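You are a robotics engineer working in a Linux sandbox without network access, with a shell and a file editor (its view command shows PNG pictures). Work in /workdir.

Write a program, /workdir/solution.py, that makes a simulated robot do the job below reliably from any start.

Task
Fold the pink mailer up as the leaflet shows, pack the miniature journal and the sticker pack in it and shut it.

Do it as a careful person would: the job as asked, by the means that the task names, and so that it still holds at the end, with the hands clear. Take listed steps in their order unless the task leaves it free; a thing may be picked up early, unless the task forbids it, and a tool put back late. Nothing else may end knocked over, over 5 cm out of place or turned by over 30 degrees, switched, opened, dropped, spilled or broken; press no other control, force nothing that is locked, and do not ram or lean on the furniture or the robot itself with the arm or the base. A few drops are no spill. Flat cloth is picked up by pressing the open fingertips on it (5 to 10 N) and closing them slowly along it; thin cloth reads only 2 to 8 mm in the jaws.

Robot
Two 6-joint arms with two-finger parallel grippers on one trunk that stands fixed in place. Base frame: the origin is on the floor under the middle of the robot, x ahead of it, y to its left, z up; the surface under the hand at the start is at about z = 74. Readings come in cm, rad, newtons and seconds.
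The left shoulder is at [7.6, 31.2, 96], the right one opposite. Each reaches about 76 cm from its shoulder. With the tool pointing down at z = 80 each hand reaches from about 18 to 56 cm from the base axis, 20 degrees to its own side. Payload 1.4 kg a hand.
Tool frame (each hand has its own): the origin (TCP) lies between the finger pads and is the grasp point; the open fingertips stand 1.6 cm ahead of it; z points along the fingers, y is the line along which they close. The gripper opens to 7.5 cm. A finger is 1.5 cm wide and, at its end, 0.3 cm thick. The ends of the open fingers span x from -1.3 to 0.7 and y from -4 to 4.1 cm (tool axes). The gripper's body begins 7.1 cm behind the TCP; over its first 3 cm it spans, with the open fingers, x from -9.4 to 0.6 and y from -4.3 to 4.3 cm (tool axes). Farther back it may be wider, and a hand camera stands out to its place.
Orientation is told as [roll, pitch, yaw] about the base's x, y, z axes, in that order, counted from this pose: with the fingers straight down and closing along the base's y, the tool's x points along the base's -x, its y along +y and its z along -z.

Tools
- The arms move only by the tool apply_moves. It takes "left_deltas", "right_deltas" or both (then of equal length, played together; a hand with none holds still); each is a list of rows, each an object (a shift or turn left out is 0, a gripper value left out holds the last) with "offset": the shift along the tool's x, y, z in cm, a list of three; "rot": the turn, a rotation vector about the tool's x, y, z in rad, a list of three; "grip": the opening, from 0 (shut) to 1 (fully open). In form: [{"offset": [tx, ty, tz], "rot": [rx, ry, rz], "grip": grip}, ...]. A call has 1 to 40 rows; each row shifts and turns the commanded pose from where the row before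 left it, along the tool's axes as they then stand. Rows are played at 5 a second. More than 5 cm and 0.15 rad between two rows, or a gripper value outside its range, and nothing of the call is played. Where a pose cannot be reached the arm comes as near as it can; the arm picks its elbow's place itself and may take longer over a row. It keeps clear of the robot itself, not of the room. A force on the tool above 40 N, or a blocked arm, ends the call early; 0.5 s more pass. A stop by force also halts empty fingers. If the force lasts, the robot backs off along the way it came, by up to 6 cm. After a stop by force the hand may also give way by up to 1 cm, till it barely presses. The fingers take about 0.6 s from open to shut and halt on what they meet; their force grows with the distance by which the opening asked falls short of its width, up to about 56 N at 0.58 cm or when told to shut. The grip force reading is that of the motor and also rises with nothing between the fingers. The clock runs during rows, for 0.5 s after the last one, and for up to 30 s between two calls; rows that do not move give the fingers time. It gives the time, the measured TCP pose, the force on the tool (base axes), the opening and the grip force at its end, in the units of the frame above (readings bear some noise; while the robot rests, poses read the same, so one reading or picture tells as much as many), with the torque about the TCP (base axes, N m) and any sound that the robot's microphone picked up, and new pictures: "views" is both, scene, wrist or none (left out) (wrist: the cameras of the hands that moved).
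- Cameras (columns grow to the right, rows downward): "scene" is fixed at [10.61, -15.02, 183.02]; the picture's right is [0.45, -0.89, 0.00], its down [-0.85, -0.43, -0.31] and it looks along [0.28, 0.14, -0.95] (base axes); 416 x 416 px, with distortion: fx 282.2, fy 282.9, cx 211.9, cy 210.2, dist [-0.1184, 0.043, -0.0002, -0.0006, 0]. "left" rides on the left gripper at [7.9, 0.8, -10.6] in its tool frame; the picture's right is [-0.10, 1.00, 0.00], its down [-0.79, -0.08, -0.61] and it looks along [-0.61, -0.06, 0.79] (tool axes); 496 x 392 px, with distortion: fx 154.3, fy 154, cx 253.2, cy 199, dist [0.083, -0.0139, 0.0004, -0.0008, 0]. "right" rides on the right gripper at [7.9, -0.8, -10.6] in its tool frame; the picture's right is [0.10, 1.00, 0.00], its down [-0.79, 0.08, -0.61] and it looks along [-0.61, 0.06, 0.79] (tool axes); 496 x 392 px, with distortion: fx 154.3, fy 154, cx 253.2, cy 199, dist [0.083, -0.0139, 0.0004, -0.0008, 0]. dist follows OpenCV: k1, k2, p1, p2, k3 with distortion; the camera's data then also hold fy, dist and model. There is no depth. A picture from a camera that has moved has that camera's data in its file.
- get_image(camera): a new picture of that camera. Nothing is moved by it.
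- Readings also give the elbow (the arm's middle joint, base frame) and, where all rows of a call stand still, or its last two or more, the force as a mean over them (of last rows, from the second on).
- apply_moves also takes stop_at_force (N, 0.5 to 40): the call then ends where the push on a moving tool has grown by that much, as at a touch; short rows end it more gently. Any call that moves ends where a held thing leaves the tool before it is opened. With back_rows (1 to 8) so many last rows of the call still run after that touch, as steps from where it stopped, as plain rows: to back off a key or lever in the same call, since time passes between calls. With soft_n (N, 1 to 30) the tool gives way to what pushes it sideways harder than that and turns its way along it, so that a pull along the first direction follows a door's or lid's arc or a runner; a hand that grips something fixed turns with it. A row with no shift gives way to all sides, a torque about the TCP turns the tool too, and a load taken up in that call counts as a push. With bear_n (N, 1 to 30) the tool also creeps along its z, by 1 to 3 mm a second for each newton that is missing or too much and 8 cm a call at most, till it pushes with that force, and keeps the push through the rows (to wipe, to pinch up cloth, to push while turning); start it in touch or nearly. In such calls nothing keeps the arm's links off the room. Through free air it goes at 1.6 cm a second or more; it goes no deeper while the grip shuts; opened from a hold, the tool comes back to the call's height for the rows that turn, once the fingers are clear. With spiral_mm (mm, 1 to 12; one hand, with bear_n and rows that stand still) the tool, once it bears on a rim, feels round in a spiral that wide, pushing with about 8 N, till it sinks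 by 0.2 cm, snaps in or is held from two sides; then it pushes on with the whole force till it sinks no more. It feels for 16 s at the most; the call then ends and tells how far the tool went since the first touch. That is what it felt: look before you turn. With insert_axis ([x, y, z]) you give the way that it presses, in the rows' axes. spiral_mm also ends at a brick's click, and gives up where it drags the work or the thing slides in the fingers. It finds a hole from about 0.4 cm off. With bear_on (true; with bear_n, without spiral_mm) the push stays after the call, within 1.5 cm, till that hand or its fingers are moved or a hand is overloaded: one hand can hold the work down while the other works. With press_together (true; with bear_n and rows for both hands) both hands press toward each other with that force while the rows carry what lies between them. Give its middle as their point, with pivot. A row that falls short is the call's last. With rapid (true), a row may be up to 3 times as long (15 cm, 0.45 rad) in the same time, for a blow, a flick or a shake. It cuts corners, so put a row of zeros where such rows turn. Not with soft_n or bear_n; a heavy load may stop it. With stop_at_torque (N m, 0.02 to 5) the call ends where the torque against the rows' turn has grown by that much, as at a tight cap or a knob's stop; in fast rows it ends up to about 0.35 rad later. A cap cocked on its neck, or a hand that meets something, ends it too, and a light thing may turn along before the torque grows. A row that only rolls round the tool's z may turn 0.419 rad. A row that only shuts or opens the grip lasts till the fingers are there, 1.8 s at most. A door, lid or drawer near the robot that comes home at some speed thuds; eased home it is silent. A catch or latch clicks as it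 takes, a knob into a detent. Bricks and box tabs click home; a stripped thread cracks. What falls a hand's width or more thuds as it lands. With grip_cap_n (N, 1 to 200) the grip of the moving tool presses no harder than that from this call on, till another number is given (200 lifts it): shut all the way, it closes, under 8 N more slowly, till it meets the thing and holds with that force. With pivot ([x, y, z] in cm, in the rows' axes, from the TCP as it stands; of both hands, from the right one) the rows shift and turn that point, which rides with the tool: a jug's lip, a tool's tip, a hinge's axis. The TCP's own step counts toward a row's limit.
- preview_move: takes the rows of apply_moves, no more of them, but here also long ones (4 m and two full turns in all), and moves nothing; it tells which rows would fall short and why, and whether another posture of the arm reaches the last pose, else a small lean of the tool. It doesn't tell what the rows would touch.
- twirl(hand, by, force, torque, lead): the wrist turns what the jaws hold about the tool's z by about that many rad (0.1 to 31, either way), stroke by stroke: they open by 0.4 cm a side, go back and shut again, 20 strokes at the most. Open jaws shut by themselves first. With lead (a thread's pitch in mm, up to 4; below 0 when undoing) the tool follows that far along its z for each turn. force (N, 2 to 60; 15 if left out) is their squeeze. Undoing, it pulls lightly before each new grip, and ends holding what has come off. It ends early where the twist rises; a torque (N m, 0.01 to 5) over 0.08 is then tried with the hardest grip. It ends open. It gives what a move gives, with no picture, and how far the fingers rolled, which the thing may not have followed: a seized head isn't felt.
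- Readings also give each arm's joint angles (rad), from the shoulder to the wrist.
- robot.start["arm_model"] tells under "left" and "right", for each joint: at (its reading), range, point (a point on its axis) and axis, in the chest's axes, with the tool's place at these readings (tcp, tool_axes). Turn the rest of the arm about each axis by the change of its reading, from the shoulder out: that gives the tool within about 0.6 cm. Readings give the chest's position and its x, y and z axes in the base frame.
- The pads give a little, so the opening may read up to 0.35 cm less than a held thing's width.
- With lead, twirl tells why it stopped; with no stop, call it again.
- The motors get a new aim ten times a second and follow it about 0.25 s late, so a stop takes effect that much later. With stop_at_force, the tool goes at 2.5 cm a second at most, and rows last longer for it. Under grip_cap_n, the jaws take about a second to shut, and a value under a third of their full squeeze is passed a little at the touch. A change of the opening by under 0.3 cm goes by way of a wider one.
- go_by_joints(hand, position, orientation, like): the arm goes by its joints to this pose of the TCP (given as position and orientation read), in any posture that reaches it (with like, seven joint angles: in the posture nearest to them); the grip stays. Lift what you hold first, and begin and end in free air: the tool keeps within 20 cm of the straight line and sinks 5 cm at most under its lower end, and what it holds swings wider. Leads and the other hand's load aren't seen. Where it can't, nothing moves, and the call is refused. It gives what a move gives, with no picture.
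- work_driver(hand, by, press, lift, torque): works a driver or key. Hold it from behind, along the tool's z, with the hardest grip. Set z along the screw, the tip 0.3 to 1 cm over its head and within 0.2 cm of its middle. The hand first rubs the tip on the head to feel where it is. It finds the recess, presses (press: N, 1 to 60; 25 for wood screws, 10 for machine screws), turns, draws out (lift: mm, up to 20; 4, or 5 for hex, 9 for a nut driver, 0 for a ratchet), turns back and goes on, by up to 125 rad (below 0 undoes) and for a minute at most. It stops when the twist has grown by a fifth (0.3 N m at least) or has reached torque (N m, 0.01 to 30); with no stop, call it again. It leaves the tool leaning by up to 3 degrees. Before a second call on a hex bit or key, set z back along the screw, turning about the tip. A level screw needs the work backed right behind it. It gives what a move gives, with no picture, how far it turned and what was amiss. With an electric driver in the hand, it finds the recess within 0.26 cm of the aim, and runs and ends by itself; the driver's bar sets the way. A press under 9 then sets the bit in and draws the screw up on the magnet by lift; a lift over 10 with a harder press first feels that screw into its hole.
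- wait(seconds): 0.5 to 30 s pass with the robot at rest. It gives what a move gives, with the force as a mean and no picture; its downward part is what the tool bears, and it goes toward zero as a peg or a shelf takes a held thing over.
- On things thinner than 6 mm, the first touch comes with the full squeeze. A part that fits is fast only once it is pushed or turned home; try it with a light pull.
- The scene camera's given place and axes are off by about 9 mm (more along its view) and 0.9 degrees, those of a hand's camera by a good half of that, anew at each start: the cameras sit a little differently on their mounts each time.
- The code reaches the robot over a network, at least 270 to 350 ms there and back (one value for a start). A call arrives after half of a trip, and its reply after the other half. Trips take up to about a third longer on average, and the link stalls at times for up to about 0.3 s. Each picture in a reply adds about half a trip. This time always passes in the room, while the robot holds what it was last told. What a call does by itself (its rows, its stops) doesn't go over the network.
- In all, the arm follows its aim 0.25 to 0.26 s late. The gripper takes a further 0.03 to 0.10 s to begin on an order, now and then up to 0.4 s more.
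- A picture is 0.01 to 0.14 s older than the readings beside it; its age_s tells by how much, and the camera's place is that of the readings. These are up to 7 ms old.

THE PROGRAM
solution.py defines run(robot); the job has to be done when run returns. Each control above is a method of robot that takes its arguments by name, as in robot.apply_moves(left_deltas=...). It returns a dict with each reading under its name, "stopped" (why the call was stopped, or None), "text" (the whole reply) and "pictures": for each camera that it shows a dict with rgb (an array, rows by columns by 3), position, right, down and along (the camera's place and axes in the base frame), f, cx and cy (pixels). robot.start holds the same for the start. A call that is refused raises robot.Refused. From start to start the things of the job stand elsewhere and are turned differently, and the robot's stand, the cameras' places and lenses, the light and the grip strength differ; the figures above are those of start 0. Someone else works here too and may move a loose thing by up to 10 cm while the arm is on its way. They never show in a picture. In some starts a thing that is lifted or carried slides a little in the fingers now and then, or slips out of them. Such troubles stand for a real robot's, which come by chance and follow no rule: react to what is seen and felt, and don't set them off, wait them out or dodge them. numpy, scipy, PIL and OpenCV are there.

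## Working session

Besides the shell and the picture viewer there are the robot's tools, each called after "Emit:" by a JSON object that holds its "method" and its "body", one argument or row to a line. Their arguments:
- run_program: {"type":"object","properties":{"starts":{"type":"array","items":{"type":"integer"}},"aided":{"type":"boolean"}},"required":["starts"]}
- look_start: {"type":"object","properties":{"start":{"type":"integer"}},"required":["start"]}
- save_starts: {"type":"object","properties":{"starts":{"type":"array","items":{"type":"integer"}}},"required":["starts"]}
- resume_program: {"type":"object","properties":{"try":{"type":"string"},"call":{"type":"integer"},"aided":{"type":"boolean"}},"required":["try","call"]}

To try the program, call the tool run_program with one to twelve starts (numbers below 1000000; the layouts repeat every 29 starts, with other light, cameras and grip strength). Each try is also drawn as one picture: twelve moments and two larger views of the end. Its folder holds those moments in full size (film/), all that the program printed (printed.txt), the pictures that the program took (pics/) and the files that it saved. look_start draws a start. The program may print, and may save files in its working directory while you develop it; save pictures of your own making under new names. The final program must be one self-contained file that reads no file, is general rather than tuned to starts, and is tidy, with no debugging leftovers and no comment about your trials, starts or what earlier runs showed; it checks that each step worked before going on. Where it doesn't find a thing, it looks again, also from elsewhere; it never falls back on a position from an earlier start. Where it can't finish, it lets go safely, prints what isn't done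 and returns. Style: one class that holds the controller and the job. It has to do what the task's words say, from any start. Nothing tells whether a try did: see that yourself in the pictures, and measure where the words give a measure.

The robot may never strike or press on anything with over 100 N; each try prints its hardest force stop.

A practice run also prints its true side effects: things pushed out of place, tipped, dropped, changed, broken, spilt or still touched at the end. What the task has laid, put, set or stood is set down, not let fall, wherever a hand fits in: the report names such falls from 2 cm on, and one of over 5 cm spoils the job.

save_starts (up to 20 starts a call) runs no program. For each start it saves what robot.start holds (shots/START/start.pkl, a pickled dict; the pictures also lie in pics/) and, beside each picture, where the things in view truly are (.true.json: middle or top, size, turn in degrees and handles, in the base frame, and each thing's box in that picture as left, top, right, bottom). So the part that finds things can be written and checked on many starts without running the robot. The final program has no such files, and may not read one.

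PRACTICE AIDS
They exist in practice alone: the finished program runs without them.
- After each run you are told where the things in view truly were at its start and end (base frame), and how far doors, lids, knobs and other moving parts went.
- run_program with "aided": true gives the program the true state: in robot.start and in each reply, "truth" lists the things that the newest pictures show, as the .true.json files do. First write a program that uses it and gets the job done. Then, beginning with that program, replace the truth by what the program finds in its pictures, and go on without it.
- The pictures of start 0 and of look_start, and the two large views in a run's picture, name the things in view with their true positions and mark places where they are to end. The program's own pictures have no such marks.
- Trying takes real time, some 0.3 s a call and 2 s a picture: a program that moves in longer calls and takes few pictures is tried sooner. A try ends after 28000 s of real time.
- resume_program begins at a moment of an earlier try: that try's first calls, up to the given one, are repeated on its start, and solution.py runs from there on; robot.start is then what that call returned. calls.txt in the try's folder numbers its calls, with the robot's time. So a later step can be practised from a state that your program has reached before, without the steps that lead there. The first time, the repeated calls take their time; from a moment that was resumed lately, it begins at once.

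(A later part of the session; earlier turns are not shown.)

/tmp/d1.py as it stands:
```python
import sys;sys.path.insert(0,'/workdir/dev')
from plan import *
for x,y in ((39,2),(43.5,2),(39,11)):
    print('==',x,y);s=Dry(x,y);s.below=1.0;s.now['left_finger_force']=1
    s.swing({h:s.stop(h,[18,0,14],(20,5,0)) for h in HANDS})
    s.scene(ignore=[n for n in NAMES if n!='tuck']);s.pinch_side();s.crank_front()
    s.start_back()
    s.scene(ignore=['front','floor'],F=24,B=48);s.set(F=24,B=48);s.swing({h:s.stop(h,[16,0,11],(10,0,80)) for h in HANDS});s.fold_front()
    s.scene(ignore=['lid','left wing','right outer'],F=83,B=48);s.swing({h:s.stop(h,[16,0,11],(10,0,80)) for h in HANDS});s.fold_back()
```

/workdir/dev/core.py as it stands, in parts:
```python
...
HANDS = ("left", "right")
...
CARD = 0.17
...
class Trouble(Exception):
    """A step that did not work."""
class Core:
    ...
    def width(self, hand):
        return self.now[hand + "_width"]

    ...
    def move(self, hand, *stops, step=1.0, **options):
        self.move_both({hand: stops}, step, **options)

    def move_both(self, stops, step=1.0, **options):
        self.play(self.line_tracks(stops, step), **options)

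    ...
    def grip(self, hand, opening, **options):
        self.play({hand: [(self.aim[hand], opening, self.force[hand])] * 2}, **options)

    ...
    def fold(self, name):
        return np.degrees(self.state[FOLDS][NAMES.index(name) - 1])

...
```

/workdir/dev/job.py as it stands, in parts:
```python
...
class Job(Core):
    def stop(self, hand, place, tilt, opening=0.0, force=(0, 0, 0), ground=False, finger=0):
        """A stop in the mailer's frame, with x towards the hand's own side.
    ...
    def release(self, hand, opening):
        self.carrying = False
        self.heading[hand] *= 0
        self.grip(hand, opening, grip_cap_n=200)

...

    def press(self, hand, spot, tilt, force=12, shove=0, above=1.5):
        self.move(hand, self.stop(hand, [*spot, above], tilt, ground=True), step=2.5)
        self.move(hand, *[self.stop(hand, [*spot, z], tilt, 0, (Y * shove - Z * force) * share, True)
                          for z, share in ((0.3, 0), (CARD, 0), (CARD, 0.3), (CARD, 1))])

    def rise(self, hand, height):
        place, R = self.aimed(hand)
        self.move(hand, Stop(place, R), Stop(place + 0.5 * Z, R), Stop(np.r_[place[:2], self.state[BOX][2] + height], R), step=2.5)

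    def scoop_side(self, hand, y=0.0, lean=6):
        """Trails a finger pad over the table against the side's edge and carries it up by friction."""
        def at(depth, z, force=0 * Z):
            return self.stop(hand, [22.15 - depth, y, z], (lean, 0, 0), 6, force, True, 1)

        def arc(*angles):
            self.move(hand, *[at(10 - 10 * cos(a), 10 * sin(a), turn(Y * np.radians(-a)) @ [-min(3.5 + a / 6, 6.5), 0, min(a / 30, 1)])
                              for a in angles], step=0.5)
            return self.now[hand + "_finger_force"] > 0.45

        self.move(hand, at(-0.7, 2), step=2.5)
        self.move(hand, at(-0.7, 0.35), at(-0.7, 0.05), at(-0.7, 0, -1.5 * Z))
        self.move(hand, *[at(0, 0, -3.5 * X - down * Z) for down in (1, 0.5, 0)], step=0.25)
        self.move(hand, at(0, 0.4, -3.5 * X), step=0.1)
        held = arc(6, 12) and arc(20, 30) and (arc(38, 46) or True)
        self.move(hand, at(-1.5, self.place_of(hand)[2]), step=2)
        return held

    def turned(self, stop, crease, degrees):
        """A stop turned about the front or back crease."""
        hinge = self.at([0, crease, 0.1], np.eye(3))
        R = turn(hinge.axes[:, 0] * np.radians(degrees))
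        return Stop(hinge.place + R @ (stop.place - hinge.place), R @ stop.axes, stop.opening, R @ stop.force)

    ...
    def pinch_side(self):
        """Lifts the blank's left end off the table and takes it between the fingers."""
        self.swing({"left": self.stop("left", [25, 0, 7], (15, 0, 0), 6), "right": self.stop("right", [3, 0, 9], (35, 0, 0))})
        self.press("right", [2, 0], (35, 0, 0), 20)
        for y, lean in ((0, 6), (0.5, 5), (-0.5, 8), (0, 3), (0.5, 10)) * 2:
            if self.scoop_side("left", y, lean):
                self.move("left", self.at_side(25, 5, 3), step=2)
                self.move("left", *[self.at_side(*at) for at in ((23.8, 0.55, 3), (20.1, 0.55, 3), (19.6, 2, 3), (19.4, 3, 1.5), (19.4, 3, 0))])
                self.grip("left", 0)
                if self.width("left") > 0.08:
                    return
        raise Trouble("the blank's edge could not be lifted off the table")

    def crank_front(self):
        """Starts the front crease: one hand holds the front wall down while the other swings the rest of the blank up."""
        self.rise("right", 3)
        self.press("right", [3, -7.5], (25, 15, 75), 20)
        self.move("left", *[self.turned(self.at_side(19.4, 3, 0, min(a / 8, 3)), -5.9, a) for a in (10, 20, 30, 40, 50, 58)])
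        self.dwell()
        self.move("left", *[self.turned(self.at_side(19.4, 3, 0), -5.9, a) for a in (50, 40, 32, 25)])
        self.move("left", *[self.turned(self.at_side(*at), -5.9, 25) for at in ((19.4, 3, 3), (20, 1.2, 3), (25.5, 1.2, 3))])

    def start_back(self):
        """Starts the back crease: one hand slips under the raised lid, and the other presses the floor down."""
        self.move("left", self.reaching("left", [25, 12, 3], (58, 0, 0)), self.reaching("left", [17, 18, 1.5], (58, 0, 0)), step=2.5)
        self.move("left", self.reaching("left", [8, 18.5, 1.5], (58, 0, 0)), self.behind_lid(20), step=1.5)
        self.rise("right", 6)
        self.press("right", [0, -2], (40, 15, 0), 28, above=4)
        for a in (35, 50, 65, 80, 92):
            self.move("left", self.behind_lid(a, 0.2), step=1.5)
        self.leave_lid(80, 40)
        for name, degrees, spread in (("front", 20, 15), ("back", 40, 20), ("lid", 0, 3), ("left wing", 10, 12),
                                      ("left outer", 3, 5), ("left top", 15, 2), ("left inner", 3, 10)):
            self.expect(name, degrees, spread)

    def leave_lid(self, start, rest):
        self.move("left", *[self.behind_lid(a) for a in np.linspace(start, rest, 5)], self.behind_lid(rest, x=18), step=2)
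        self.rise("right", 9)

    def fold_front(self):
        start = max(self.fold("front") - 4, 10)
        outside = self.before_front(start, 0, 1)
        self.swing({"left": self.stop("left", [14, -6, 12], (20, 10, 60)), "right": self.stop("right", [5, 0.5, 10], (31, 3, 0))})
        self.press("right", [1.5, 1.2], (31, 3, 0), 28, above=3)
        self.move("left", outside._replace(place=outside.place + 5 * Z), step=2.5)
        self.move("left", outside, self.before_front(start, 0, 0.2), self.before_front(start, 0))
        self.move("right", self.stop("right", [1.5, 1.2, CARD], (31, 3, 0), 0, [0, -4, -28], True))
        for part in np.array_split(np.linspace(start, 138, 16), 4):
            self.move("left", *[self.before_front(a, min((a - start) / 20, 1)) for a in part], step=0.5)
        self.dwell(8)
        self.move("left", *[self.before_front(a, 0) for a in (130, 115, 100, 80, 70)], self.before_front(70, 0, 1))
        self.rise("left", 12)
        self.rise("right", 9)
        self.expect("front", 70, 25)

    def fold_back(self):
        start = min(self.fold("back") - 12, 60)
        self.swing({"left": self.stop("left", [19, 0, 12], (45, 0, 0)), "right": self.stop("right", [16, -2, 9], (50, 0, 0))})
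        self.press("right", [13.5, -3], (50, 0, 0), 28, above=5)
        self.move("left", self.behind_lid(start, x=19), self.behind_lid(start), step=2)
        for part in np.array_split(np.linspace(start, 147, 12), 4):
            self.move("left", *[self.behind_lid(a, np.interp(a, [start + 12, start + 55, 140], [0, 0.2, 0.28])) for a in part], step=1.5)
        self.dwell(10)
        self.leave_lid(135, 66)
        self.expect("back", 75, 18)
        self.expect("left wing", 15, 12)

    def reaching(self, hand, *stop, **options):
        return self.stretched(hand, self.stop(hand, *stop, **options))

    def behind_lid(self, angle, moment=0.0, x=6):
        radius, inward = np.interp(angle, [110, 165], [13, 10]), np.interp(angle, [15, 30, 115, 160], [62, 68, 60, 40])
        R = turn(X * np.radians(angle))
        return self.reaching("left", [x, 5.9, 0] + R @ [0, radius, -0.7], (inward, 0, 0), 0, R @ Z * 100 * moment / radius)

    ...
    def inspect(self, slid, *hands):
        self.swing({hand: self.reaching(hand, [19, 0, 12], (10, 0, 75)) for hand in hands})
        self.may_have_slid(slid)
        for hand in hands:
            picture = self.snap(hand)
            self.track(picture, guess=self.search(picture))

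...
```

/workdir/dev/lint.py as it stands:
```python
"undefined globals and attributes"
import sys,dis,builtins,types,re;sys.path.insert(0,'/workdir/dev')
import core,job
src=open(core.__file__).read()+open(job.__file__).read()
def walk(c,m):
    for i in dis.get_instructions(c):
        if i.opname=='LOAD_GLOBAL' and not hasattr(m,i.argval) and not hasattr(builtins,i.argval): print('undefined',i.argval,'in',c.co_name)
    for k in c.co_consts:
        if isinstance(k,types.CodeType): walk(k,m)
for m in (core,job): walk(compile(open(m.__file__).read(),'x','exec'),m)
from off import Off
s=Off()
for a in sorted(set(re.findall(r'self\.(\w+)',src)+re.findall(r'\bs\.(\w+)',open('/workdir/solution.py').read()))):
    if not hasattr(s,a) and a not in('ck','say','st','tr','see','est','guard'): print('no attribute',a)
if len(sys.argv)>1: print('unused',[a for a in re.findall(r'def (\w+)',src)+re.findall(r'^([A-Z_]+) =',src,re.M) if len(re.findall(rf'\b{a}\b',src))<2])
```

Emit:
{"method": "resume_program", "body": {
  "try": "080_start7",
  "call": 136,
  "aided": true
}}

```text
start 7: the program ran to its end; ended at 455 s after 94 calls; force stops 0; side effects: none; picture: runs/082_start7/film.png
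truly, at the start (base frame, cm): pink mailer middle [50.9, 7.6, 74.1], turned 8.0 degrees; miniature journal middle [36.3, 47.4, 74.9], turned 131.0 degrees; pink mailer inside top [50.8, 8.0, 74.3], turned 8.0 degrees; sticker pack middle [39.8, -9.8, 74.8], turned 88.0 degrees; pink mailer left lid wing middle [37.6, 23.5, 74.1], turned to 0.0 degrees (shut 90.0, open 0.0); pink mailer lid middle [48.3, 25.0, 74.1], turned to -0.0 degrees (shut 90.0, open 0.0); pink mailer tuck flap middle [47.1, 33.2, 74.1], turned to -0.0 degrees (shut 90.0, open 0.0); pink mailer left back ear middle [37.7, 14.5, 74.1], turned to 0.0 degrees (shut 90.0, open 0.0); pink mailer back wall middle [49.6, 16.4, 74.1], turned to -0.0 degrees (shut 90.0, open 0.0); pink mailer left outer wall middle [38.2, 5.7, 74.1], turned to -0.0 degrees (shut 90.0, open 0.0); pink mailer left wall top middle [35.0, 5.3, 74.1], turned to 0.0 degrees (shut 90.0, open 0.0); pink mailer right lid wing middle [59.1, 26.7, 74.1], turned to 0.0 degrees (shut 90.0, open 0.0); pink mailer left inner wall middle [31.8, 4.8, 74.1], turned to 0.0 degrees (shut 90.0, open 0.0); pink mailer right back ear middle [61.6, 18.0, 74.1], turned to 0.0 degrees (shut 90.0, open 0.0); pink mailer left front ear middle [40.2, -2.8, 74.1], turned to -0.0 degrees (shut 90.0, open 0.0); pink mailer right outer wall middle [63.6, 9.5, 74.1], turned to -0.0 degrees (shut 90.0, open 0.0)
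truly, at the end (base frame, cm): pink mailer middle [39.8, 9.5, 74.2], turned -88.0 degrees; miniature journal middle [43.6, 51.8, 74.9], turned 90.0 degrees; pink mailer inside top [40.2, 9.5, 74.3], turned -88.0 degrees; sticker pack middle [42.8, -42.2, 74.8], turned 90.0 degrees; pink mailer left inner wall middle [39.2, 28.7, 75.3], turned to 0.5 degrees (shut 90.0, open 0.0); pink mailer left front ear middle [30.7, 21.4, 74.2], turned to 0.2 degrees (shut 90.0, open 0.0); pink mailer left wall top middle [39.3, 25.6, 74.3], turned to 18.1 degrees (shut 90.0, open 0.0); pink mailer left outer wall middle [39.4, 22.3, 74.2], turned to 0.0 degrees (shut 90.0, open 0.0); pink mailer left back ear middle [48.1, 21.9, 74.2], turned to 0.2 degrees (shut 90.0, open 0.0); pink mailer front wall middle [31.0, 9.3, 74.2], turned to 0.1 degrees (shut 90.0, open 0.0); pink mailer right inner wall middle [40.4, -9.8, 74.2], turned to -0.0 degrees (shut 90.0, open 0.0); pink mailer left lid wing middle [57.1, 20.9, 74.2], turned to 0.2 degrees (shut 90.0, open 0.0); pink mailer right wall top middle [40.3, -6.5, 74.2], turned to 0.0 degrees (shut 90.0, open 0.0)
truly, parts that move: pink mailer left lid wing turns from 90 (shut) to 0 (open) degrees: 0 at the start, 0 to 0.2 on the way, 0.2 at the end; pink mailer lid turns from 90 (shut) to 0 (open) degrees: -0 at the start, -0 to -0 on the way, 0 at the end; pink mailer tuck flap turns from 90 (shut) to 0 (open) degrees: -0 at the start, -0 to -0 on the way, -0 at the end; pink mailer left back ear turns from 90 (shut) to 0 (open) degrees: 0 at the start, 0 to 0.3 on the way, 0.2 at the end; pink mailer back wall turns from 90 (shut) to 0 (open) degrees: -0 at the start, -0 to -0 on the way, 0 at the end; pink mailer left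 outer wall turns from 90 (shut) to 0 (open) degrees: -0 at the start, -0 to 10.9 on the way, 0 at the end; pink mailer left wall top turns from 90 (shut) to 0 (open) degrees: 0 at the start, -0.5 to 38 on the way, 18.1 at the end; pink mailer right lid wing turns from 90 (shut) to 0 (open) degrees: 0 at the start, 0 to 0.2 on the way, 0.2 at the end
```

```bash
cd /workdir && dev/S 'RES|EXC|END|TEXT|scoop:10'
```

```text
== 082_start7
[149] RES 0 6 4.5 0 [2.1, 1.9, 1.8, 0.9, 1.6, 2.0] 7.7
[160] RES 0 6 6 0 [1.9, 2.0, 2.4, 2.2, 1.8, 2.1] 7.7
[165] RES 0 6 3.5 0 [0.1] 0.0
[176] RES 0 -15 4.5 0 [2.3, 2.1, 2.0, 2.4, 1.8, 1.8] 7.7
[181] RES 0 25 4.5 0 [0.0] 0.0
[192] RES 0 6 4.5 20 [2.1, 2.3, 1.9, 2.3, 2.0, 1.8] 7.8
[203] RES 0.5 6 4.5 0 [2.5, 1.8, 2.7, 2.7, 2.4, 2.7] 7.7
[214] RES 0.5 6 6 0 [2.5, 2.5, 2.7, 2.4, 2.3, 2.5] 7.7
[225] RES -0.5 6 8 0 [2.0, 2.3, 1.7, 1.1, 2.3, 1.8] 7.7
[230] END t 455.2 real 162 06:39:33
```

```bash
cd /workdir && python3 - <<'E'
p='/workdir/dev/job.py';t=open(p).read()
a=t.index('    def press(');b=t.index('    def rise(')
t=t[:a]+'''    def pressing(self, hand, spot, tilt, force):
        return [self.stop(hand, [*spot, z], tilt, 0, np.multiply(force, share), True) for z, share in ((0.3, 0), (CARD, 0), (CARD, 0.3), (CARD, 0.7), (CARD, 1))]

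    def press(self, hand, spot, tilt, force, above=1.5):
        self.move(hand, self.stop(hand, [*spot, above], tilt, ground=True), step=2.5)
        self.move(hand, *self.pressing(hand, spot, tilt, force))

'''+t[b:]
a=t.index('    def scoop_side(');b=t.index('    def turned(')
t=t[:a]+'''    def scoop_side(self, hand, y, lean):
        """Trails a fingertip over the table against the side's edge and carries it up by friction, till a crease gives."""
        def at(x, z, inward=0.0, down=0.0):
            return self.stop(hand, [x, y, z], (lean - z, 0, 0), 6, [-inward, 0, -down], True, 1)

        self.move(hand, at(22.9, 2), step=2.5)
        self.move(hand, at(22.9, 0.35), at(22.9, 0.05), at(22.9, 0, 0, 1.5))
        self.move(hand, at(22.15, 0, 4, 1.5), at(22.15, 0, 6, 1), step=0.25)
        self.move(hand, at(22.15, 0, 6), at(22.15, 0.4, 6), at(22, 1.6, 6.5, 0.5), at(21.6, 3.1, 7, 1.1), at(21, 4.5, 7.5, 1.8), at(20, 5.6, 7.5, 3))
        held = self.now[hand + "_finger_force"] > 0.45
        self.move(hand, at(20, 6), at(24, 6), step=2)
        return held

'''+t[b:]
a=t.index('    def start_back(');b=t.index('        for name, degrees, spread in (("front", 20, 15)')
t=t[:a]+'''    def start_back(self):
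        """Starts the back crease: one hand takes the raised lid by its wing, and the other presses the floor down."""
        def at(x, z, opening, force=0.0):
            return self.stop("left", [x, 18.8, z], (66, 0, 0), opening, force * Z)

        def swung(stop, angle):
            return self.turned(stop, 5.9, angle)._replace(axes=self.turned(stop, 5.9, np.interp(angle, [20, 88], [20, 74])).axes)

        self.move("left", *[self.turned(stop, -5.9, 19) for stop in (at(19, 1, 5), at(12, 0, 5), at(11.3, 1.2, 1), at(11.3, 1.2, 0))], step=1.5)
        self.grip("left", 0)
        if self.width("left") < 0.08:
            raise Trouble("the lid's wing was missed")
        self.rise("right", 5)
        self.move("right", self.stop("right", [-2, -1.5, 3.5], (30, 15, 0)), step=2.5)
        self.move_both({"right": self.pressing("right", [-2, -1.5], (30, 15, 0), -18 * Z), "left": [swung(at(11.3, 1.2, 0, 1), 20)] * 5}, step=0.6)
        self.move("left", *[swung(at(11.3, 1.2, 0, 2), angle) for angle in (33, 46, 60, 74, 86)])
        self.move("left", *[swung(at(11.3, 1.2, 0), angle) for angle in (74, 58, 42)], step=1.5)
        self.move("left", *[swung(stop, 42) for stop in (at(11.3, 1.2, 3), at(11.6, 0.5, 4), at(19, 1.5, 4))], step=1.5)
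        self.rise("right", 9)
'''+t[b:]
t=t.replace('(35, 0, 0), 20)\n        for y, lean in ((0, 6), (0.5, 5), (-0.5, 8), (0, 3), (0.5, 10)) * 2','(35, 0, 0), [-3, 0, -16])\n        for y, lean in ((0, 6), (0.5, 8), (-0.5, 4), (0, 11)) * 2')
t=t.replace('(25, 15, 75), 20)','(25, 15, 75), -17 * Z)').replace('(31, 3, 0), 28, above','(31, 3, 0), -24 * Z, above').replace('[0, -4, -28]','[0, -4, -24]').replace('(50, 0, 0), 28, above','(50, 0, 0), -25 * Z, above')
t=t.replace('''    def leave_lid(self, start, rest):
        self.move("left", *[self.behind_lid(a) for a in np.linspace(start, rest, 5)], self.behind_lid(rest, x=18), step=2)
        self.rise("right", 9)

''','').replace('''        self.leave_lid(135, 66)
''','''        self.move("left", *[self.behind_lid(a) for a in np.linspace(135, 66, 5)], self.behind_lid(66, x=18), step=2)
        self.rise("right", 9)
''')
open(p,'w').write(t)
E
python3 dev/lint.py; python3 /tmp/d1.py 2>&1 | grep -E "==|start_back|scoop|Trouble"| cut -c1-220
dev/X 080_start7 cal ,away <<'E'
def exp(s):
    s.helped=1
    s.pinch_side();s.ck('pinched');s.crank_front();s.ck('cranked');s.start_back();s.inspect(2,*HANDS);s.ck('half')
    assert s.fold('back')>20
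    s.fold_front();s.inspect(2,*HANDS);s.ck('front');s.fold_back();s.inspect(2,*HANDS);s.ck('back')
E
```

```text
== 39 2
== 43.5 2
    s.start_back()
  File "/workdir/dev/job.py", line 335, in start_back
    raise Trouble(f"the {hand} hand cannot reach {np.round(stop.place, 1)}")
core.Trouble: the left hand cannot reach [60.7 21.  83. ]
```

Emit:
{"method": "resume_program", "body": {
  "try": "080_start7",
  "call": 136,
  "aided": true
}}

```text
start 7: the program ran to its end; ended at 364 s after 22 calls; force stops 0; side effects: none; picture: runs/083_start7/film.png
truly, at the start (base frame, cm): pink mailer middle [50.9, 7.6, 74.1], turned 8.0 degrees; miniature journal middle [36.3, 47.4, 74.9], turned 131.0 degrees; pink mailer inside top [50.8, 8.0, 74.3], turned 8.0 degrees; sticker pack middle [39.8, -9.8, 74.8], turned 88.0 degrees; pink mailer left lid wing middle [37.6, 23.5, 74.1], turned to 0.0 degrees (shut 90.0, open 0.0); pink mailer lid middle [48.3, 25.0, 74.1], turned to -0.0 degrees (shut 90.0, open 0.0); pink mailer tuck flap middle [47.1, 33.2, 74.1], turned to -0.0 degrees (shut 90.0, open 0.0); pink mailer left back ear middle [37.7, 14.5, 74.1], turned to 0.0 degrees (shut 90.0, open 0.0); pink mailer back wall middle [49.6, 16.4, 74.1], turned to -0.0 degrees (shut 90.0, open 0.0); pink mailer left outer wall middle [38.2, 5.7, 74.1], turned to -0.0 degrees (shut 90.0, open 0.0); pink mailer left wall top middle [35.0, 5.3, 74.1], turned to 0.0 degrees (shut 90.0, open 0.0); pink mailer right lid wing middle [59.1, 26.7, 74.1], turned to 0.0 degrees (shut 90.0, open 0.0); pink mailer left inner wall middle [31.8, 4.8, 74.1], turned to 0.0 degrees (shut 90.0, open 0.0); pink mailer right back ear middle [61.6, 18.0, 74.1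], turned to 0.0 degrees (shut 90.0, open 0.0); pink mailer left front ear middle [40.2, -2.8, 74.1], turned to -0.0 degrees (shut 90.0, open 0.0); pink mailer right outer wall middle [63.6, 9.5, 74.1], turned to -0.0 degrees (shut 90.0, open 0.0)
truly, at the end (base frame, cm): pink mailer middle [39.2, 9.5, 74.2], turned -87.0 degrees; miniature journal middle [43.6, 51.8, 74.9], turned 90.0 degrees; pink mailer inside top [39.6, 9.5, 74.3], turned -87.0 degrees; sticker pack middle [42.8, -42.2, 74.8], turned 90.0 degrees; pink mailer left inner wall middle [38.2, 28.5, 75.6], turned to 9.6 degrees (shut 90.0, open 0.0); pink mailer left front ear middle [30.1, 21.1, 75.3], turned to 0.1 degrees (shut 90.0, open 0.0); pink mailer left wall top middle [38.4, 25.5, 74.3], turned to 15.1 degrees (shut 90.0, open 0.0); pink mailer left outer wall middle [38.5, 22.3, 74.2], turned to 0.3 degrees (shut 90.0, open 0.0); pink mailer left back ear middle [47.3, 22.0, 74.2], turned to 0.3 degrees (shut 90.0, open 0.0); pink mailer front wall middle [30.6, 9.0, 75.3], turned to 23.7 degrees (shut 90.0, open 0.0); pink mailer right inner wall middle [40.2, -9.8, 74.2], turned to 0.0 degrees (shut 90.0, open 0.0); pink mailer left lid wing middle [56.3, 21.3, 74.2], turned to 0.1 degrees (shut 90.0, open 0.0); pink mailer right wall top middle [40.0, -6.6, 74.2], turned to 0.0 degrees (shut 90.0, open 0.0); pink mailer right front ear middle [31.4, -3.0, 75.3], turned to 0.1 degrees (shut 90.0, open 0.0); pink mailer back wall middle [48.0, 9.9, 74.2], turned to -0.3 degrees (shut 90.0, open 0.0)
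truly, parts that move: pink mailer left lid wing turns from 90 (shut) to 0 (open) degrees: 0 at the start, 0 to 0.2 on the way, 0.1 at the end; pink mailer lid turns from 90 (shut) to 0 (open) degrees: -0 at the start, -0 to -0 on the way, 0 at the end; pink mailer tuck flap turns from 90 (shut) to 0 (open) degrees: -0 at the start, -0 to -0 on the way, -0 at the end; pink mailer left back ear turns from 90 (shut) to 0 (open) degrees: 0 at the start, 0 to 0.3 on the way, 0.3 at the end; pink mailer back wall turns from 90 (shut) to 0 (open) degrees: -0 at the start, -0.5 to -0 on the way, -0.3 at the end; pink mailer left outer wall turns from 90 (shut) to 0 (open) degrees: -0 at the start, -0 to 11.3 on the way, 0.3 at the end; pink mailer left wall top turns from 90 (shut) to 0 (open) degrees: 0 at the start, 0 to 36.6 on the way, 15.1 at the end; pink mailer right lid wing turns from 90 (shut) to 0 (open) degrees: 0 at the start, 0 to 0.2 on the way, 0.2 at the end
```

```bash
cd /workdir && dev/L 'rise\|press:' | sed -E 's/ [JP]\([^)]*\)//g; s/ w0.00\/[0-9.]+//g' | cut -c1-200 | tail -n +7
```

```text
[143] . scoop_side:291 L(-15.9 -0.1 6.0) e(1.1 -0.1 0.1) f(5 0 -4) w6.08/2.2 | Lt=37 Li=26
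[144] . scoop_side:293 L(-21.0 -0.3 6.3) w6.05/0.0 | Lt=13 Li=7
[145] . pinch_side:311 L(-24.4 2.5 5.9) e(-0.3 0.0 -0.4) w3.04/0.1 | 
[146] . pinch_side:312 L(-19.2 2.5 2.9) w0.22/55.7 | Lo=7 Lt=17 Li=11
[147] . pinch_side:313 L(-19.2 2.5 2.8) w0.19/55.8 | 
[147] CK pinched t 322.8 real 25 M(39.7 9.6 0.1 -88.0 0.0) Lo=6 Lt=18 Li=11
[151] . crank_front:322 L(-19.3 -4.0 9.0) f(-0 -1 2) w0.19/55.8 | M(37.1 9.8 5.2 -88.0 56.0) F=56 Lo=11 Li=8 Ro=4
[152] . dwell | 
[153] . crank_front:324 L(-19.3 0.4 6.2) w0.19/55.8 | M(39.2 9.9 2.6 -88.0 25.0) F=25 Lo=7
[154] . crank_front:325 L(-24.7 0.8 5.8) w2.98/0.1 | M(39.5 9.9 2.0 -88.0 19.0) F=19 Lo=3
[154] CK cranked t 348.5 real 53 M(39.5 9.9 2.0 -88.0 19.0) F=19 Lo=3 Lt=15 Li=10 Ro=3
[154] EXC Trouble('the left hand cannot reach [55.2 29.2 83.1]') ['exp:5', 'start_back:335', 'move:342', 'move_both:345', 'line_tracks:325']
[157] . away:53 L(-23.6 -5.0 20.0) R(42.4 -7.3 19.9) | 
[158] . away:53 L(-33.0 -13.7 20.1) R(51.2 -16.9 19.9) | 
[158] END t 363.4 real 65 06:41:45
```

```bash
cd /workdir && python3 - <<'E'
p='/workdir/dev/job.py';t=open(p).read()
a=t.index('        def at(x, z, opening, force=0.0):\n            return self.stop("left", [x, 18.8');b=t.index('        for name, degrees, spread in (("front", 20, 15)')
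t=t[:a]+'''        def at(angle, x=11.2, z=1.2, opening=0.0, force=0.0, crease=5.9):
            tilt = 63, 0, 0, np.interp(angle, [25, 80], [16, -12])
            return self.turned(self.stop("left", [x, 18.3, z], tilt, opening, force * Z), crease, angle)

        self.move("left", *[at(19, *place, crease=-5.9) for place in ((16.5, 0.5, 5), (12, 0, 5), (11.2, 1.2, 1))], step=1.5)
        self.grip("left", 0, grip_cap_n=15)
        if self.width("left") < 0.08:
            raise Trouble("the lid's wing was missed")
        self.rise("right", 5)
        self.move("right", self.stop("right", [-2, -1.5, 3.5], (30, 15, 0)), step=2.5)
        self.move_both({"right": self.pressing("right", [-2, -1.5], (30, 15, 0), -18 * Z), "left": [at(20, force=1)] * 5}, step=0.6)
        for angle in (35, 50, 65, 82):
            self.move("left", at(angle, force=2))
        self.move("left", at(70), at(55), at(40), step=1.5)
        self.release("left", 3)
        self.move("left", at(40, 11.6, 0.5, 4), at(40, 17, 1.5, 4), step=1.5)
        self.rise("right", 9)
'''+t[b:]
t=t.replace('''        self.move("left", *[at(19, *place, crease''','''        self.move("left", self.reaching("left", [24, 11, 7], (58, 19, 0), 5), step=2.5)
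        self.move("left", *[at(19, *place, crease''')
open(p,'w').write(t)
E
python3 dev/lint.py; python3 /tmp/d1.py 2>&1 | grep -E "==|start_back|scoop|Trouble"| cut -c1-220
```

```text
no attribute helped
== 39 2
== 43.5 2
== 39 11
<module>:7/start_back:333 l joint3 0.7 @[-24.  11.   7.]
```

Emit:
{"method": "resume_program", "body": {
  "try": "080_start7",
  "call": 136,
  "aided": true
}}

```text
start 7: the program ran to its end; ended at 496 s after 68 calls; force stops 0; side effects: none; picture: runs/084_start7/film.png
truly, at the start (base frame, cm): pink mailer middle [50.9, 7.6, 74.1], turned 8.0 degrees; miniature journal middle [36.3, 47.4, 74.9], turned 131.0 degrees; pink mailer inside top [50.8, 8.0, 74.3], turned 8.0 degrees; sticker pack middle [39.8, -9.8, 74.8], turned 88.0 degrees; pink mailer left lid wing middle [37.6, 23.5, 74.1], turned to 0.0 degrees (shut 90.0, open 0.0); pink mailer lid middle [48.3, 25.0, 74.1], turned to -0.0 degrees (shut 90.0, open 0.0); pink mailer tuck flap middle [47.1, 33.2, 74.1], turned to -0.0 degrees (shut 90.0, open 0.0); pink mailer left back ear middle [37.7, 14.5, 74.1], turned to 0.0 degrees (shut 90.0, open 0.0); pink mailer back wall middle [49.6, 16.4, 74.1], turned to -0.0 degrees (shut 90.0, open 0.0); pink mailer left outer wall middle [38.2, 5.7, 74.1], turned to -0.0 degrees (shut 90.0, open 0.0); pink mailer left wall top middle [35.0, 5.3, 74.1], turned to 0.0 degrees (shut 90.0, open 0.0); pink mailer right lid wing middle [59.1, 26.7, 74.1], turned to 0.0 degrees (shut 90.0, open 0.0); pink mailer left inner wall middle [31.8, 4.8, 74.1], turned to 0.0 degrees (shut 90.0, open 0.0); pink mailer right back ear middle [61.6, 18.0, 74.1], turned to 0.0 degrees (shut 90.0, open 0.0); pink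 mailer left front ear middle [40.2, -2.8, 74.1], turned to -0.0 degrees (shut 90.0, open 0.0); pink mailer right outer wall middle [63.6, 9.5, 74.1], turned to -0.0 degrees (shut 90.0, open 0.0)
truly, at the end (base frame, cm): pink mailer middle [39.1, 9.0, 74.2], turned -88.0 degrees; miniature journal middle [43.6, 51.8, 74.9], turned 90.0 degrees; pink mailer inside top [39.5, 9.0, 74.3], turned -88.0 degrees; sticker pack middle [42.8, -42.2, 74.8], turned 90.0 degrees; pink mailer left inner wall middle [38.5, 28.0, 75.5], turned to 9.9 degrees (shut 90.0, open 0.0); pink mailer left front ear middle [32.5, 20.9, 76.9], turned to -0.5 degrees (shut 90.0, open 0.0); pink mailer left wall top middle [38.6, 25.0, 74.2], turned to 14.5 degrees (shut 90.0, open 0.0); pink mailer left lid wing middle [45.7, 20.0, 85.9], turned to 13.8 degrees (shut 90.0, open 0.0); pink mailer left outer wall middle [38.7, 21.8, 74.1], turned to -0.0 degrees (shut 90.0, open 0.0); pink mailer left back ear middle [45.1, 21.3, 76.9], turned to -0.8 degrees (shut 90.0, open 0.0); pink mailer front wall middle [32.9, 8.8, 77.1], turned to 83.0 degrees (shut 90.0, open 0.0); pink mailer tuck flap middle [47.6, 9.2, 94.0], turned to 0.0 degrees (shut 90.0, open 0.0); pink mailer lid middle [46.6, 9.2, 85.7], turned to 1.4 degrees (shut 90.0, open 0.0); pink mailer right inner wall middle [39.7, -10.3, 74.2], turned to 0.0 degrees (shut 90.0, open 0.0); pink mailer back wall middle [45.5, 9.2, 77.1], turned to 81.7 degrees (shut 90.0, open 0.0); pink mailer right wall top middle [39.6, -7.1, 74.2], turned to 1.0 degrees (shut 90.0, open 0.0)
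truly, parts that move: pink mailer left lid wing turns from 90 (shut) to 0 (open) degrees: 0 at the start, 0 to 29.1 on the way, 13.8 at the end; pink mailer lid turns from 90 (shut) to 0 (open) degrees: -0 at the start, -0.1 to 13.3 on the way, 1.4 at the end; pink mailer tuck flap turns from 90 (shut) to 0 (open) degrees: -0 at the start, -0 to 0.1 on the way, 0 at the end; pink mailer left back ear turns from 90 (shut) to 0 (open) degrees: 0 at the start, -9.1 to 0.3 on the way, -0.8 at the end; pink mailer back wall turns from 90 (shut) to 0 (open) degrees: -0 at the start, -0.7 to 110.2 on the way, 81.7 at the end; pink mailer left outer wall turns from 90 (shut) to 0 (open) degrees: -0 at the start, -0.4 to 12 on the way, -0 at the end; pink mailer left wall top turns from 90 (shut) to 0 (open) degrees: 0 at the start, 0 to 36.1 on the way, 14.5 at the end; pink mailer right lid wing turns from 90 (shut) to 0 (open) degrees: 0 at the start, 0 to 0.4 on the way, 0.3 at the end
```

```bash
cd /workdir && cat > dev/L <<'E'
#!/usr/bin/env bash
# L [from-pattern] [drop-pattern] [run]
R=$(ls -dt /workdir/runs/${3}*|head -1); sed -n "/${1:-BEGIN}/,\$p" $R/log.txt | grep -Ev " (rise|away):|${2:-^$}" | sed -E "s/ (Lbe|Lfe|Lo|Lt|Li|Rbe|Rfe|Ro|Rt|Ri)=(8[6-9]|9[0-4])\b//g; /CK/s/ [JP]\([^)]*\)//g; s/ w0.00\/[0-9.]+//g; s/ \| $//" | cut -c1-${W:-190}
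E
dev/L 'CK cranked' 'press:'
```

```text
[154] CK cranked t 348.5 real 52 M(39.4 9.9 2.0 -88.0 19.0) F=19 Lo=3 Lt=15 Li=10 Ro=3
[155] . start_back:333 L(-23.9 10.9 7.1) w4.99/0.0
[156] . start_back:334 L(-11.9 16.8 8.8) e(-0.7 0.1 -0.2) f(2 1 -0) w1.02/1.2 | M(39.5 9.8 2.3 -88.0 21.0) Lw=8
[157] . start_back:335 L(-11.6 16.7 9.0) e(-0.4 0.1 -0.0) w0.26/17.5 | M(39.6 9.8 2.0 -88.0 19.0) Lw=28
[159] . start_back:339 R(-2.0 -1.5 3.6) | Lw=25
[160] . start_back:340 R(-1.7 -1.9 -0.0) e(0.3 -0.4 -0.5) f(0 0 -17) L(-11.2 16.9 4.7) e(0.0 -0.3 -0.6) f(-0 -1 2) w0.26/17.8 | M(39.4 9.3 0.1 -88.0 0.0) B=13 lid=5 Ro=1
[161] . start_back:342 L(-11.3 15.4 7.4) e(-0.1 0.0 -0.7) f(-1 -2 4) w0.26/18.4 | B=25 lid=8 Lw=29
[162] . start_back:342 L(-11.3 13.1 9.7) e(-0.1 0.0 -0.6) f(-0 -2 3) w0.26/18.5 | B=41
[163] . start_back:342 L(-11.3 10.1 11.2) e(-0.1 -0.1 -0.6) f(-0 -2 2) w0.26/18.2 | B=58 lid=5
[164] . start_back:342 L(-11.4 6.4 12.0) e(-0.2 -0.2 -0.6) w0.26/17.8 | B=76
[165] . start_back:343 L(-11.2 14.2 8.5) e(-0.0 -0.5 -0.4) w0.26/18.4 | B=36
[166] . release:205 L(-11.3 14.4 8.6) e(-0.1 -0.3 -0.3) w2.94/0.2 | lid=1 Lw=14
[167] . start_back:345 L(-17.1 14.7 9.6) e(-0.1 0.2 0.5) w3.97/0.0 | B=32
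[169] . inspect:537 L(-19.0 -0.1 12.1) R(19.1 -0.0 11.9)
[170] track inspect:541 l 0.96 (38.3 9.1 0.2 -87.7) F=24~2 B=31~2 lid=1~2 Lo=3~2 Lt=15~2 Li=5~3 Lw=13~1
[171] track inspect:541 r 0.96 (38.3 9.0 0.2 -87.6) F=24~1 B=31~1 lid=1~1 Lo=3~2 Lt=15~2 Li=4~3 Lw=13~1
[171] CK half t 387.9 real 99 M(39.3 9.1 0.2 -88.0 0.0) Lt=15 Li=10 Lw=14
[172] . fold_front:354 L(-13.8 -5.9 12.0) R(5.0 0.5 10.1) | F=24 B=31
[175] . fold_front:356 L(-2.8 -12.2 6.3)
[176] . fold_front:357 L(-3.1 -11.3 1.2)
[177] . fold_front:358 R(1.8 0.4 -0.2) e(0.3 -0.8 -0.6) f(0 -3 -23)
[178] . fold_front:360 L(-3.2 -9.6 3.3) e(-0.4 0.1 0.1) f(1 5 0) | F=48
[179] . fold_front:360 L(-3.1 -7.1 4.7) f(1 4 1) | F=75
[180] . fold_front:360 L(-3.1 -4.8 4.7) f(1 6 -4) | F=106
[181] . fold_front:360 L(-3.1 -2.9 3.3) f(1 6 -7) | F=138 Lfe=-6 Rfe=-6
[182] . dwell | Lfe=-12 Rfe=-12
[183] . fold_front:362 L(-2.5 -8.6 4.5) f(-1 -1 2) | F=83 Lfe=-1 Rfe=-1
[186] . inspect:537 L(-18.9 -0.1 12.0) R(19.0 -0.1 11.9)
[187] track inspect:541 l 0.94 (38.1 9.0 0.2 -87.8) F=87~1 B=31~1 lid=1~1 Lo=3~1 Lt=15~2 Li=5~3 Lw=13~1
[188] track inspect:541 r 0.96 (38.1 8.9 0.2 -87.6) F=87~0 B=31~1 lid=1~1 Lo=3~1 Lt=15~2 Li=5~3 Lw=13~1
[188] CK front t 436.1 real 141 M(39.1 9.0 0.2 -88.0 0.0) Lt=15 Li=10 Lw=14
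[189] . fold_back:369 L(-19.0 -0.1 12.0) R(16.0 -2.1 8.9) | F=83
[192] . fold_back:371 L(-7.2 19.0 3.4) e(-1.2 0.6 -0.1) f(3 -1 -2) | M(39.1 8.9 0.5 -88.0 2.0) B=27 Lw=21
[193] . fold_back:373 L(-6.6 16.4 8.4) e(-0.6 0.4 0.2) f(2 -1 -0) | M(39.2 9.0 0.2 -88.0 0.0) B=46 lid=2 Lw=15
[194] . fold_back:373 L(-6.2 9.4 12.4) | M(39.2 8.9 0.5 -88.0 2.0) B=75 lid=5
[195] . fold_back:373 L(-5.9 1.4 12.2) | M(39.1 9.0 0.2 -88.0 0.0) B=110
[196] . fold_back:373 L(-5.9 -3.1 7.1) e(0.1 -0.1 0.6) f(1 -1 -5) | lid=13 Lbe=-4 Rbe=-4
[197] . dwell | Lbe=-9 Rbe=-9
[198] . fold_back:375 L(-18.0 11.9 11.6) | B=82 Lbe=-1 Rbe=-1
[200] . inspect:537 L(-19.0 -0.1 12.0) R(19.1 -0.1 12.0)
[201] track inspect:541 l 0.98 (38.2 9.0 0.2 -87.8) F=87~0 B=81~1 lid=1~1 Lo=3~1 Lt=15~2 Li=5~3 Lw=17~2
[202] track inspect:541 r 0.96 (38.2 9.0 0.2 -87.8) F=87~0 B=81~1 lid=2~1 Lo=3~1 Lt=15~2 Li=5~3 Lw=15~1
[202] CK back t 484.9 real 180 M(39.1 9.0 0.2 -88.0 0.0) Lt=14 Li=10 Lw=14
[204] END t 495.6 real 185 06:45:45
```

```bash
cd /workdir && dev/V 2 0.6 0201 0202; sed -n '/CK back/,$p' runs/050_start1/log.txt | cut -c1-170 | head -12; cut -c1-170 runs/051_start1/log.txt | head -14; cut -c1-170 runs/065_start1/log.txt | head -30
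```

```text
[173] CK back t 433.2 real 30
[178]  l at [-5.33 -6.02  2.48] err [-0.33 -0.12 -0.12] felt [  0.8   0.3 -17. ] w 0.21 57.1
[178]  TRUE ([37.1, 0.7, 74.2], -80.0, 0) F=91 B=80 Lt=16
[182]  TRUE ([37.1, 0.7, 74.2], -80.0, 0) F=91 B=80 Lt=16 Rfe=84
[191]  TRUE ([37.5, 1.4, 74.1], -77.0, 0) Lt=16 Lw=18 Rfe=77 Rbe=74 Rw=8
[191] CK earsright t 495.4 real 86
[196]  r at [ 5.27 -5.95  2.37] err [ 0.27 -0.05 -0.23] felt [ -0.5   0.1 -15.5] w 0.21 53.0
[196]  TRUE ([37.5, 1.2, 74.1], -77.0, 0) F=90 B=70 Lt=16 Lw=18 Rfe=77 Rbe=73
[200]  TRUE ([37.5, 1.2, 74.1], -77.0, 0) F=90 B=70 Lfe=83 Lt=16 Lw=18 Rfe=77 Rbe=73
[205]  TRUE ([37.6, 1.1, 74.1], -77.0, 0) F=90 B=71 Lfe=83 Lbe=77 Lt=16 Lw=64 Rfe=77 Rbe=73
[205] CK earsleft t 547.6 real 130
[206] TEXT left hand out of reach, approached as far as the arm can: row 4 (row 4: the arm would meet the robot's body; short by 1.6 cm and 0.052 rad)
[197]  r at [ 5.17 -5.84  2.35] err [ 0.14  0.05 -0.26] felt [ -0.   -0.3 -14.5] w 0.21 52.3
[197]  TRUE ([40.8, 0.0, 74.1], -90.0, 0) F=90 B=70 Lt=16 Rfe=77 Rbe=73 Rw=8
[201]  TRUE ([40.8, 0.0, 74.1], -91.0, 0) F=90 B=70 Lfe=138 Lt=16 Lw=18 Rfe=77 Rbe=73
[202]  TRUE ([40.8, 0.0, 74.1], -91.0, 0) F=90 B=70 Lfe=81 Lt=16 Lw=18 Rfe=77 Rbe=73
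[206]  TRUE ([40.8, 0.0, 74.2], -91.0, 0) F=90 B=61 lid=6 Lfe=81 Lbe=129 Lt=16 Lw=18 Rfe=77 Rbe=73
[207]  TRUE ([40.8, 0.0, 74.1], -91.0, 0) F=90 B=63 Lfe=81 Lbe=75 Lt=16 Lw=18 Rfe=77 Rbe=73
[207] CK ears t 550.6 real 48
[210]  l at [-18.76  -2.12   2.65] err [ 0.14 -0.12 -0.15] felt [-1.6 -0.3  1.6] w 0.2 56.7
[210]  TRUE ([40.9, 0.0, 74.1], -91.0, 0) F=90 B=63 Lfe=81 Lbe=75 Lo=8 Lt=22 Li=5 Rfe=77 Rbe=73
[212]  l at [-14.84  -2.13   3.92] err [-0.07 -0.13  0.06] felt [ 0.   0.2 -0.2] w 0.2 56.7
[212]  TRUE ([40.9, -0.1, 74.2], -91.0, 0) F=90 B=63 Lfe=81 Lbe=75 Lo=4 Lt=91 Li=11 Lw=18 Rfe=77 Rbe=73
[213]  TRUE ([40.9, -0.1, 74.2], -91.0, 0) F=90 B=63 Lfe=81 Lbe=75 Lt=52 Lw=18 Rfe=77 Rbe=73
[213] CK creased t 572.1 real 72
[216]  l at [-9.78 -0.68  6.36] err [0.52 0.82 1.88] felt [ 1.9 -0.4 -3.4] w 0.0 38.4
[266]  TRUE ([41.7, -0.3, 74.1], -91.0, 0) F=90 B=84 Lfe=90 Lbe=90 Lo=90 Lt=84 Li=96 Lw=5 Rfe=84 Rbe=93
[268]  TRUE ([41.4, 0.4, 74.9], -91.0, 4) F=90 B=84 Lfe=90 Lbe=90 Lo=90 Lt=84 Li=96 Lw=5 Rfe=84
[270]  TRUE ([41.5, 0.5, 74.9], -91.0, 4) F=90 B=84 Lfe=90 Lbe=90 Lo=90 Lt=84 Li=96 Lw=5 Rfe=84 Rbe=93 Ro=5
[271]  TRUE ([41.5, 0.2, 74.1], -91.0, 0) F=90 B=84 Lfe=90 Lbe=90 Lo=90 Lt=85 Li=95 Lw=5 Rfe=84 Rbe=93 Ro=12 Ri=6
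[272] 2 r at [15.32 -1.63  8.78] err [ 0.12 -0.13 -0.33] felt [-1.5  0.4  0.1] w 0.0 43.5
[272]  TRUE ([41.5, 0.2, 74.1], -91.0, 0) F=90 Lfe=90 Lbe=90 Lo=90 Lt=85 Li=95 Lw=5 Rfe=87 Rbe=93 Ro=55 Ri=6
[273] 4 r at [ 9.71 -1.84  7.95] err [ 0.06 -0.35 -0.22] felt [-2.5  1.4 -2.5] w 5.77 0.1
[273]  TRUE ([41.5, 0.2, 74.1], -91.0, 0) F=90 Lfe=90 Lbe=90 Lo=90 Lt=86 Li=95 Lw=5 Rfe=90 Rbe=93 Ro=90 Ri=13
[274] 8 r at [ 7.75 -1.65  3.39] err [-0.26 -0.16 -0.14] felt [ 0.8 -0.1 -1.3] w 4.6 0.6
[274]  TRUE ([41.5, 0.2, 74.1], -91.0, 0) F=90 B=84 Lfe=90 Lbe=90 Lo=90 Lt=86 Li=95 Lw=5 Rfe=90 Rbe=91 Ro=90 Ri=39
[275] TEXT stopped in row 6 (right hand): the held thing left the tool; the commanded pose is now the measured one
[276] 11 r at [ 9.33 -1.65  1.56] err [ 0.01 -0.16 -0.12] felt [ 0.   0.2 -0.1] w 1.4 0.5
[276]  TRUE ([41.6, 0.2, 74.2], -91.0, 0) F=90 B=84 Lfe=90 Lbe=90 Lo=90 Lt=85 Li=95 Lw=5 Rfe=90 Rbe=90 Ro=90 Ri=108
[276] CK tent t 730.0 real 46
[278]  r at [9.51 2.03 1.44] err [ 0.03 -1.27 -0.27] felt [ -0.9   7.7 -20.1] w 1.61 2.0
[278]  TRUE ([41.8, 0.2, 74.1], -90.0, 0) F=90 B=84 Lfe=90 Lbe=90 Lo=90 Lt=85 Li=95 Lw=5 Rfe=90 Rbe=90 Ro=90 Ri=104
[279]  TRUE ([41.8, 0.2, 74.1], -90.0, 0) F=90 B=84 Lfe=90 Lbe=90 Lo=90 Lt=85 Li=95 Lw=5 Rfe=90 Rbe=90 Ro=90 Ri=110
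[280] TEXT heard: click, click
[280]  TRUE ([41.8, 0.2, 74.1], -90.0, 0) F=90 B=84 Lfe=90 Lbe=90 Lo=90 Lt=85 Li=95 Lw=5 Rfe=90 Rbe=90 Ro=90 Ri=100
[281]  r at [9.46 2.13 1.34] err [-0.02 -1.18 -0.36] felt [ -0.9   7.4 -20.2] w 1.59 0.1
[281]  TRUE ([41.8, 0.2, 74.1], -90.0, 0) F=90 B=84 Lfe=90 Lbe=90 Lo=90 Lt=85 Li=95 Lw=5 Rfe=90 Rbe=90 Ro=90 Ri=92
[282] True
[282]  TRUE ([41.8, 0.2, 74.1], -90.0, 0) F=90 Lfe=90 Lbe=90 Lo=90 Lt=85 Li=95 Lw=5 Rfe=90 Rbe=90 Ro=90 Ri=91
[282] CK tray t 742.1 real 65
[282] END t 742.1 real 65
```

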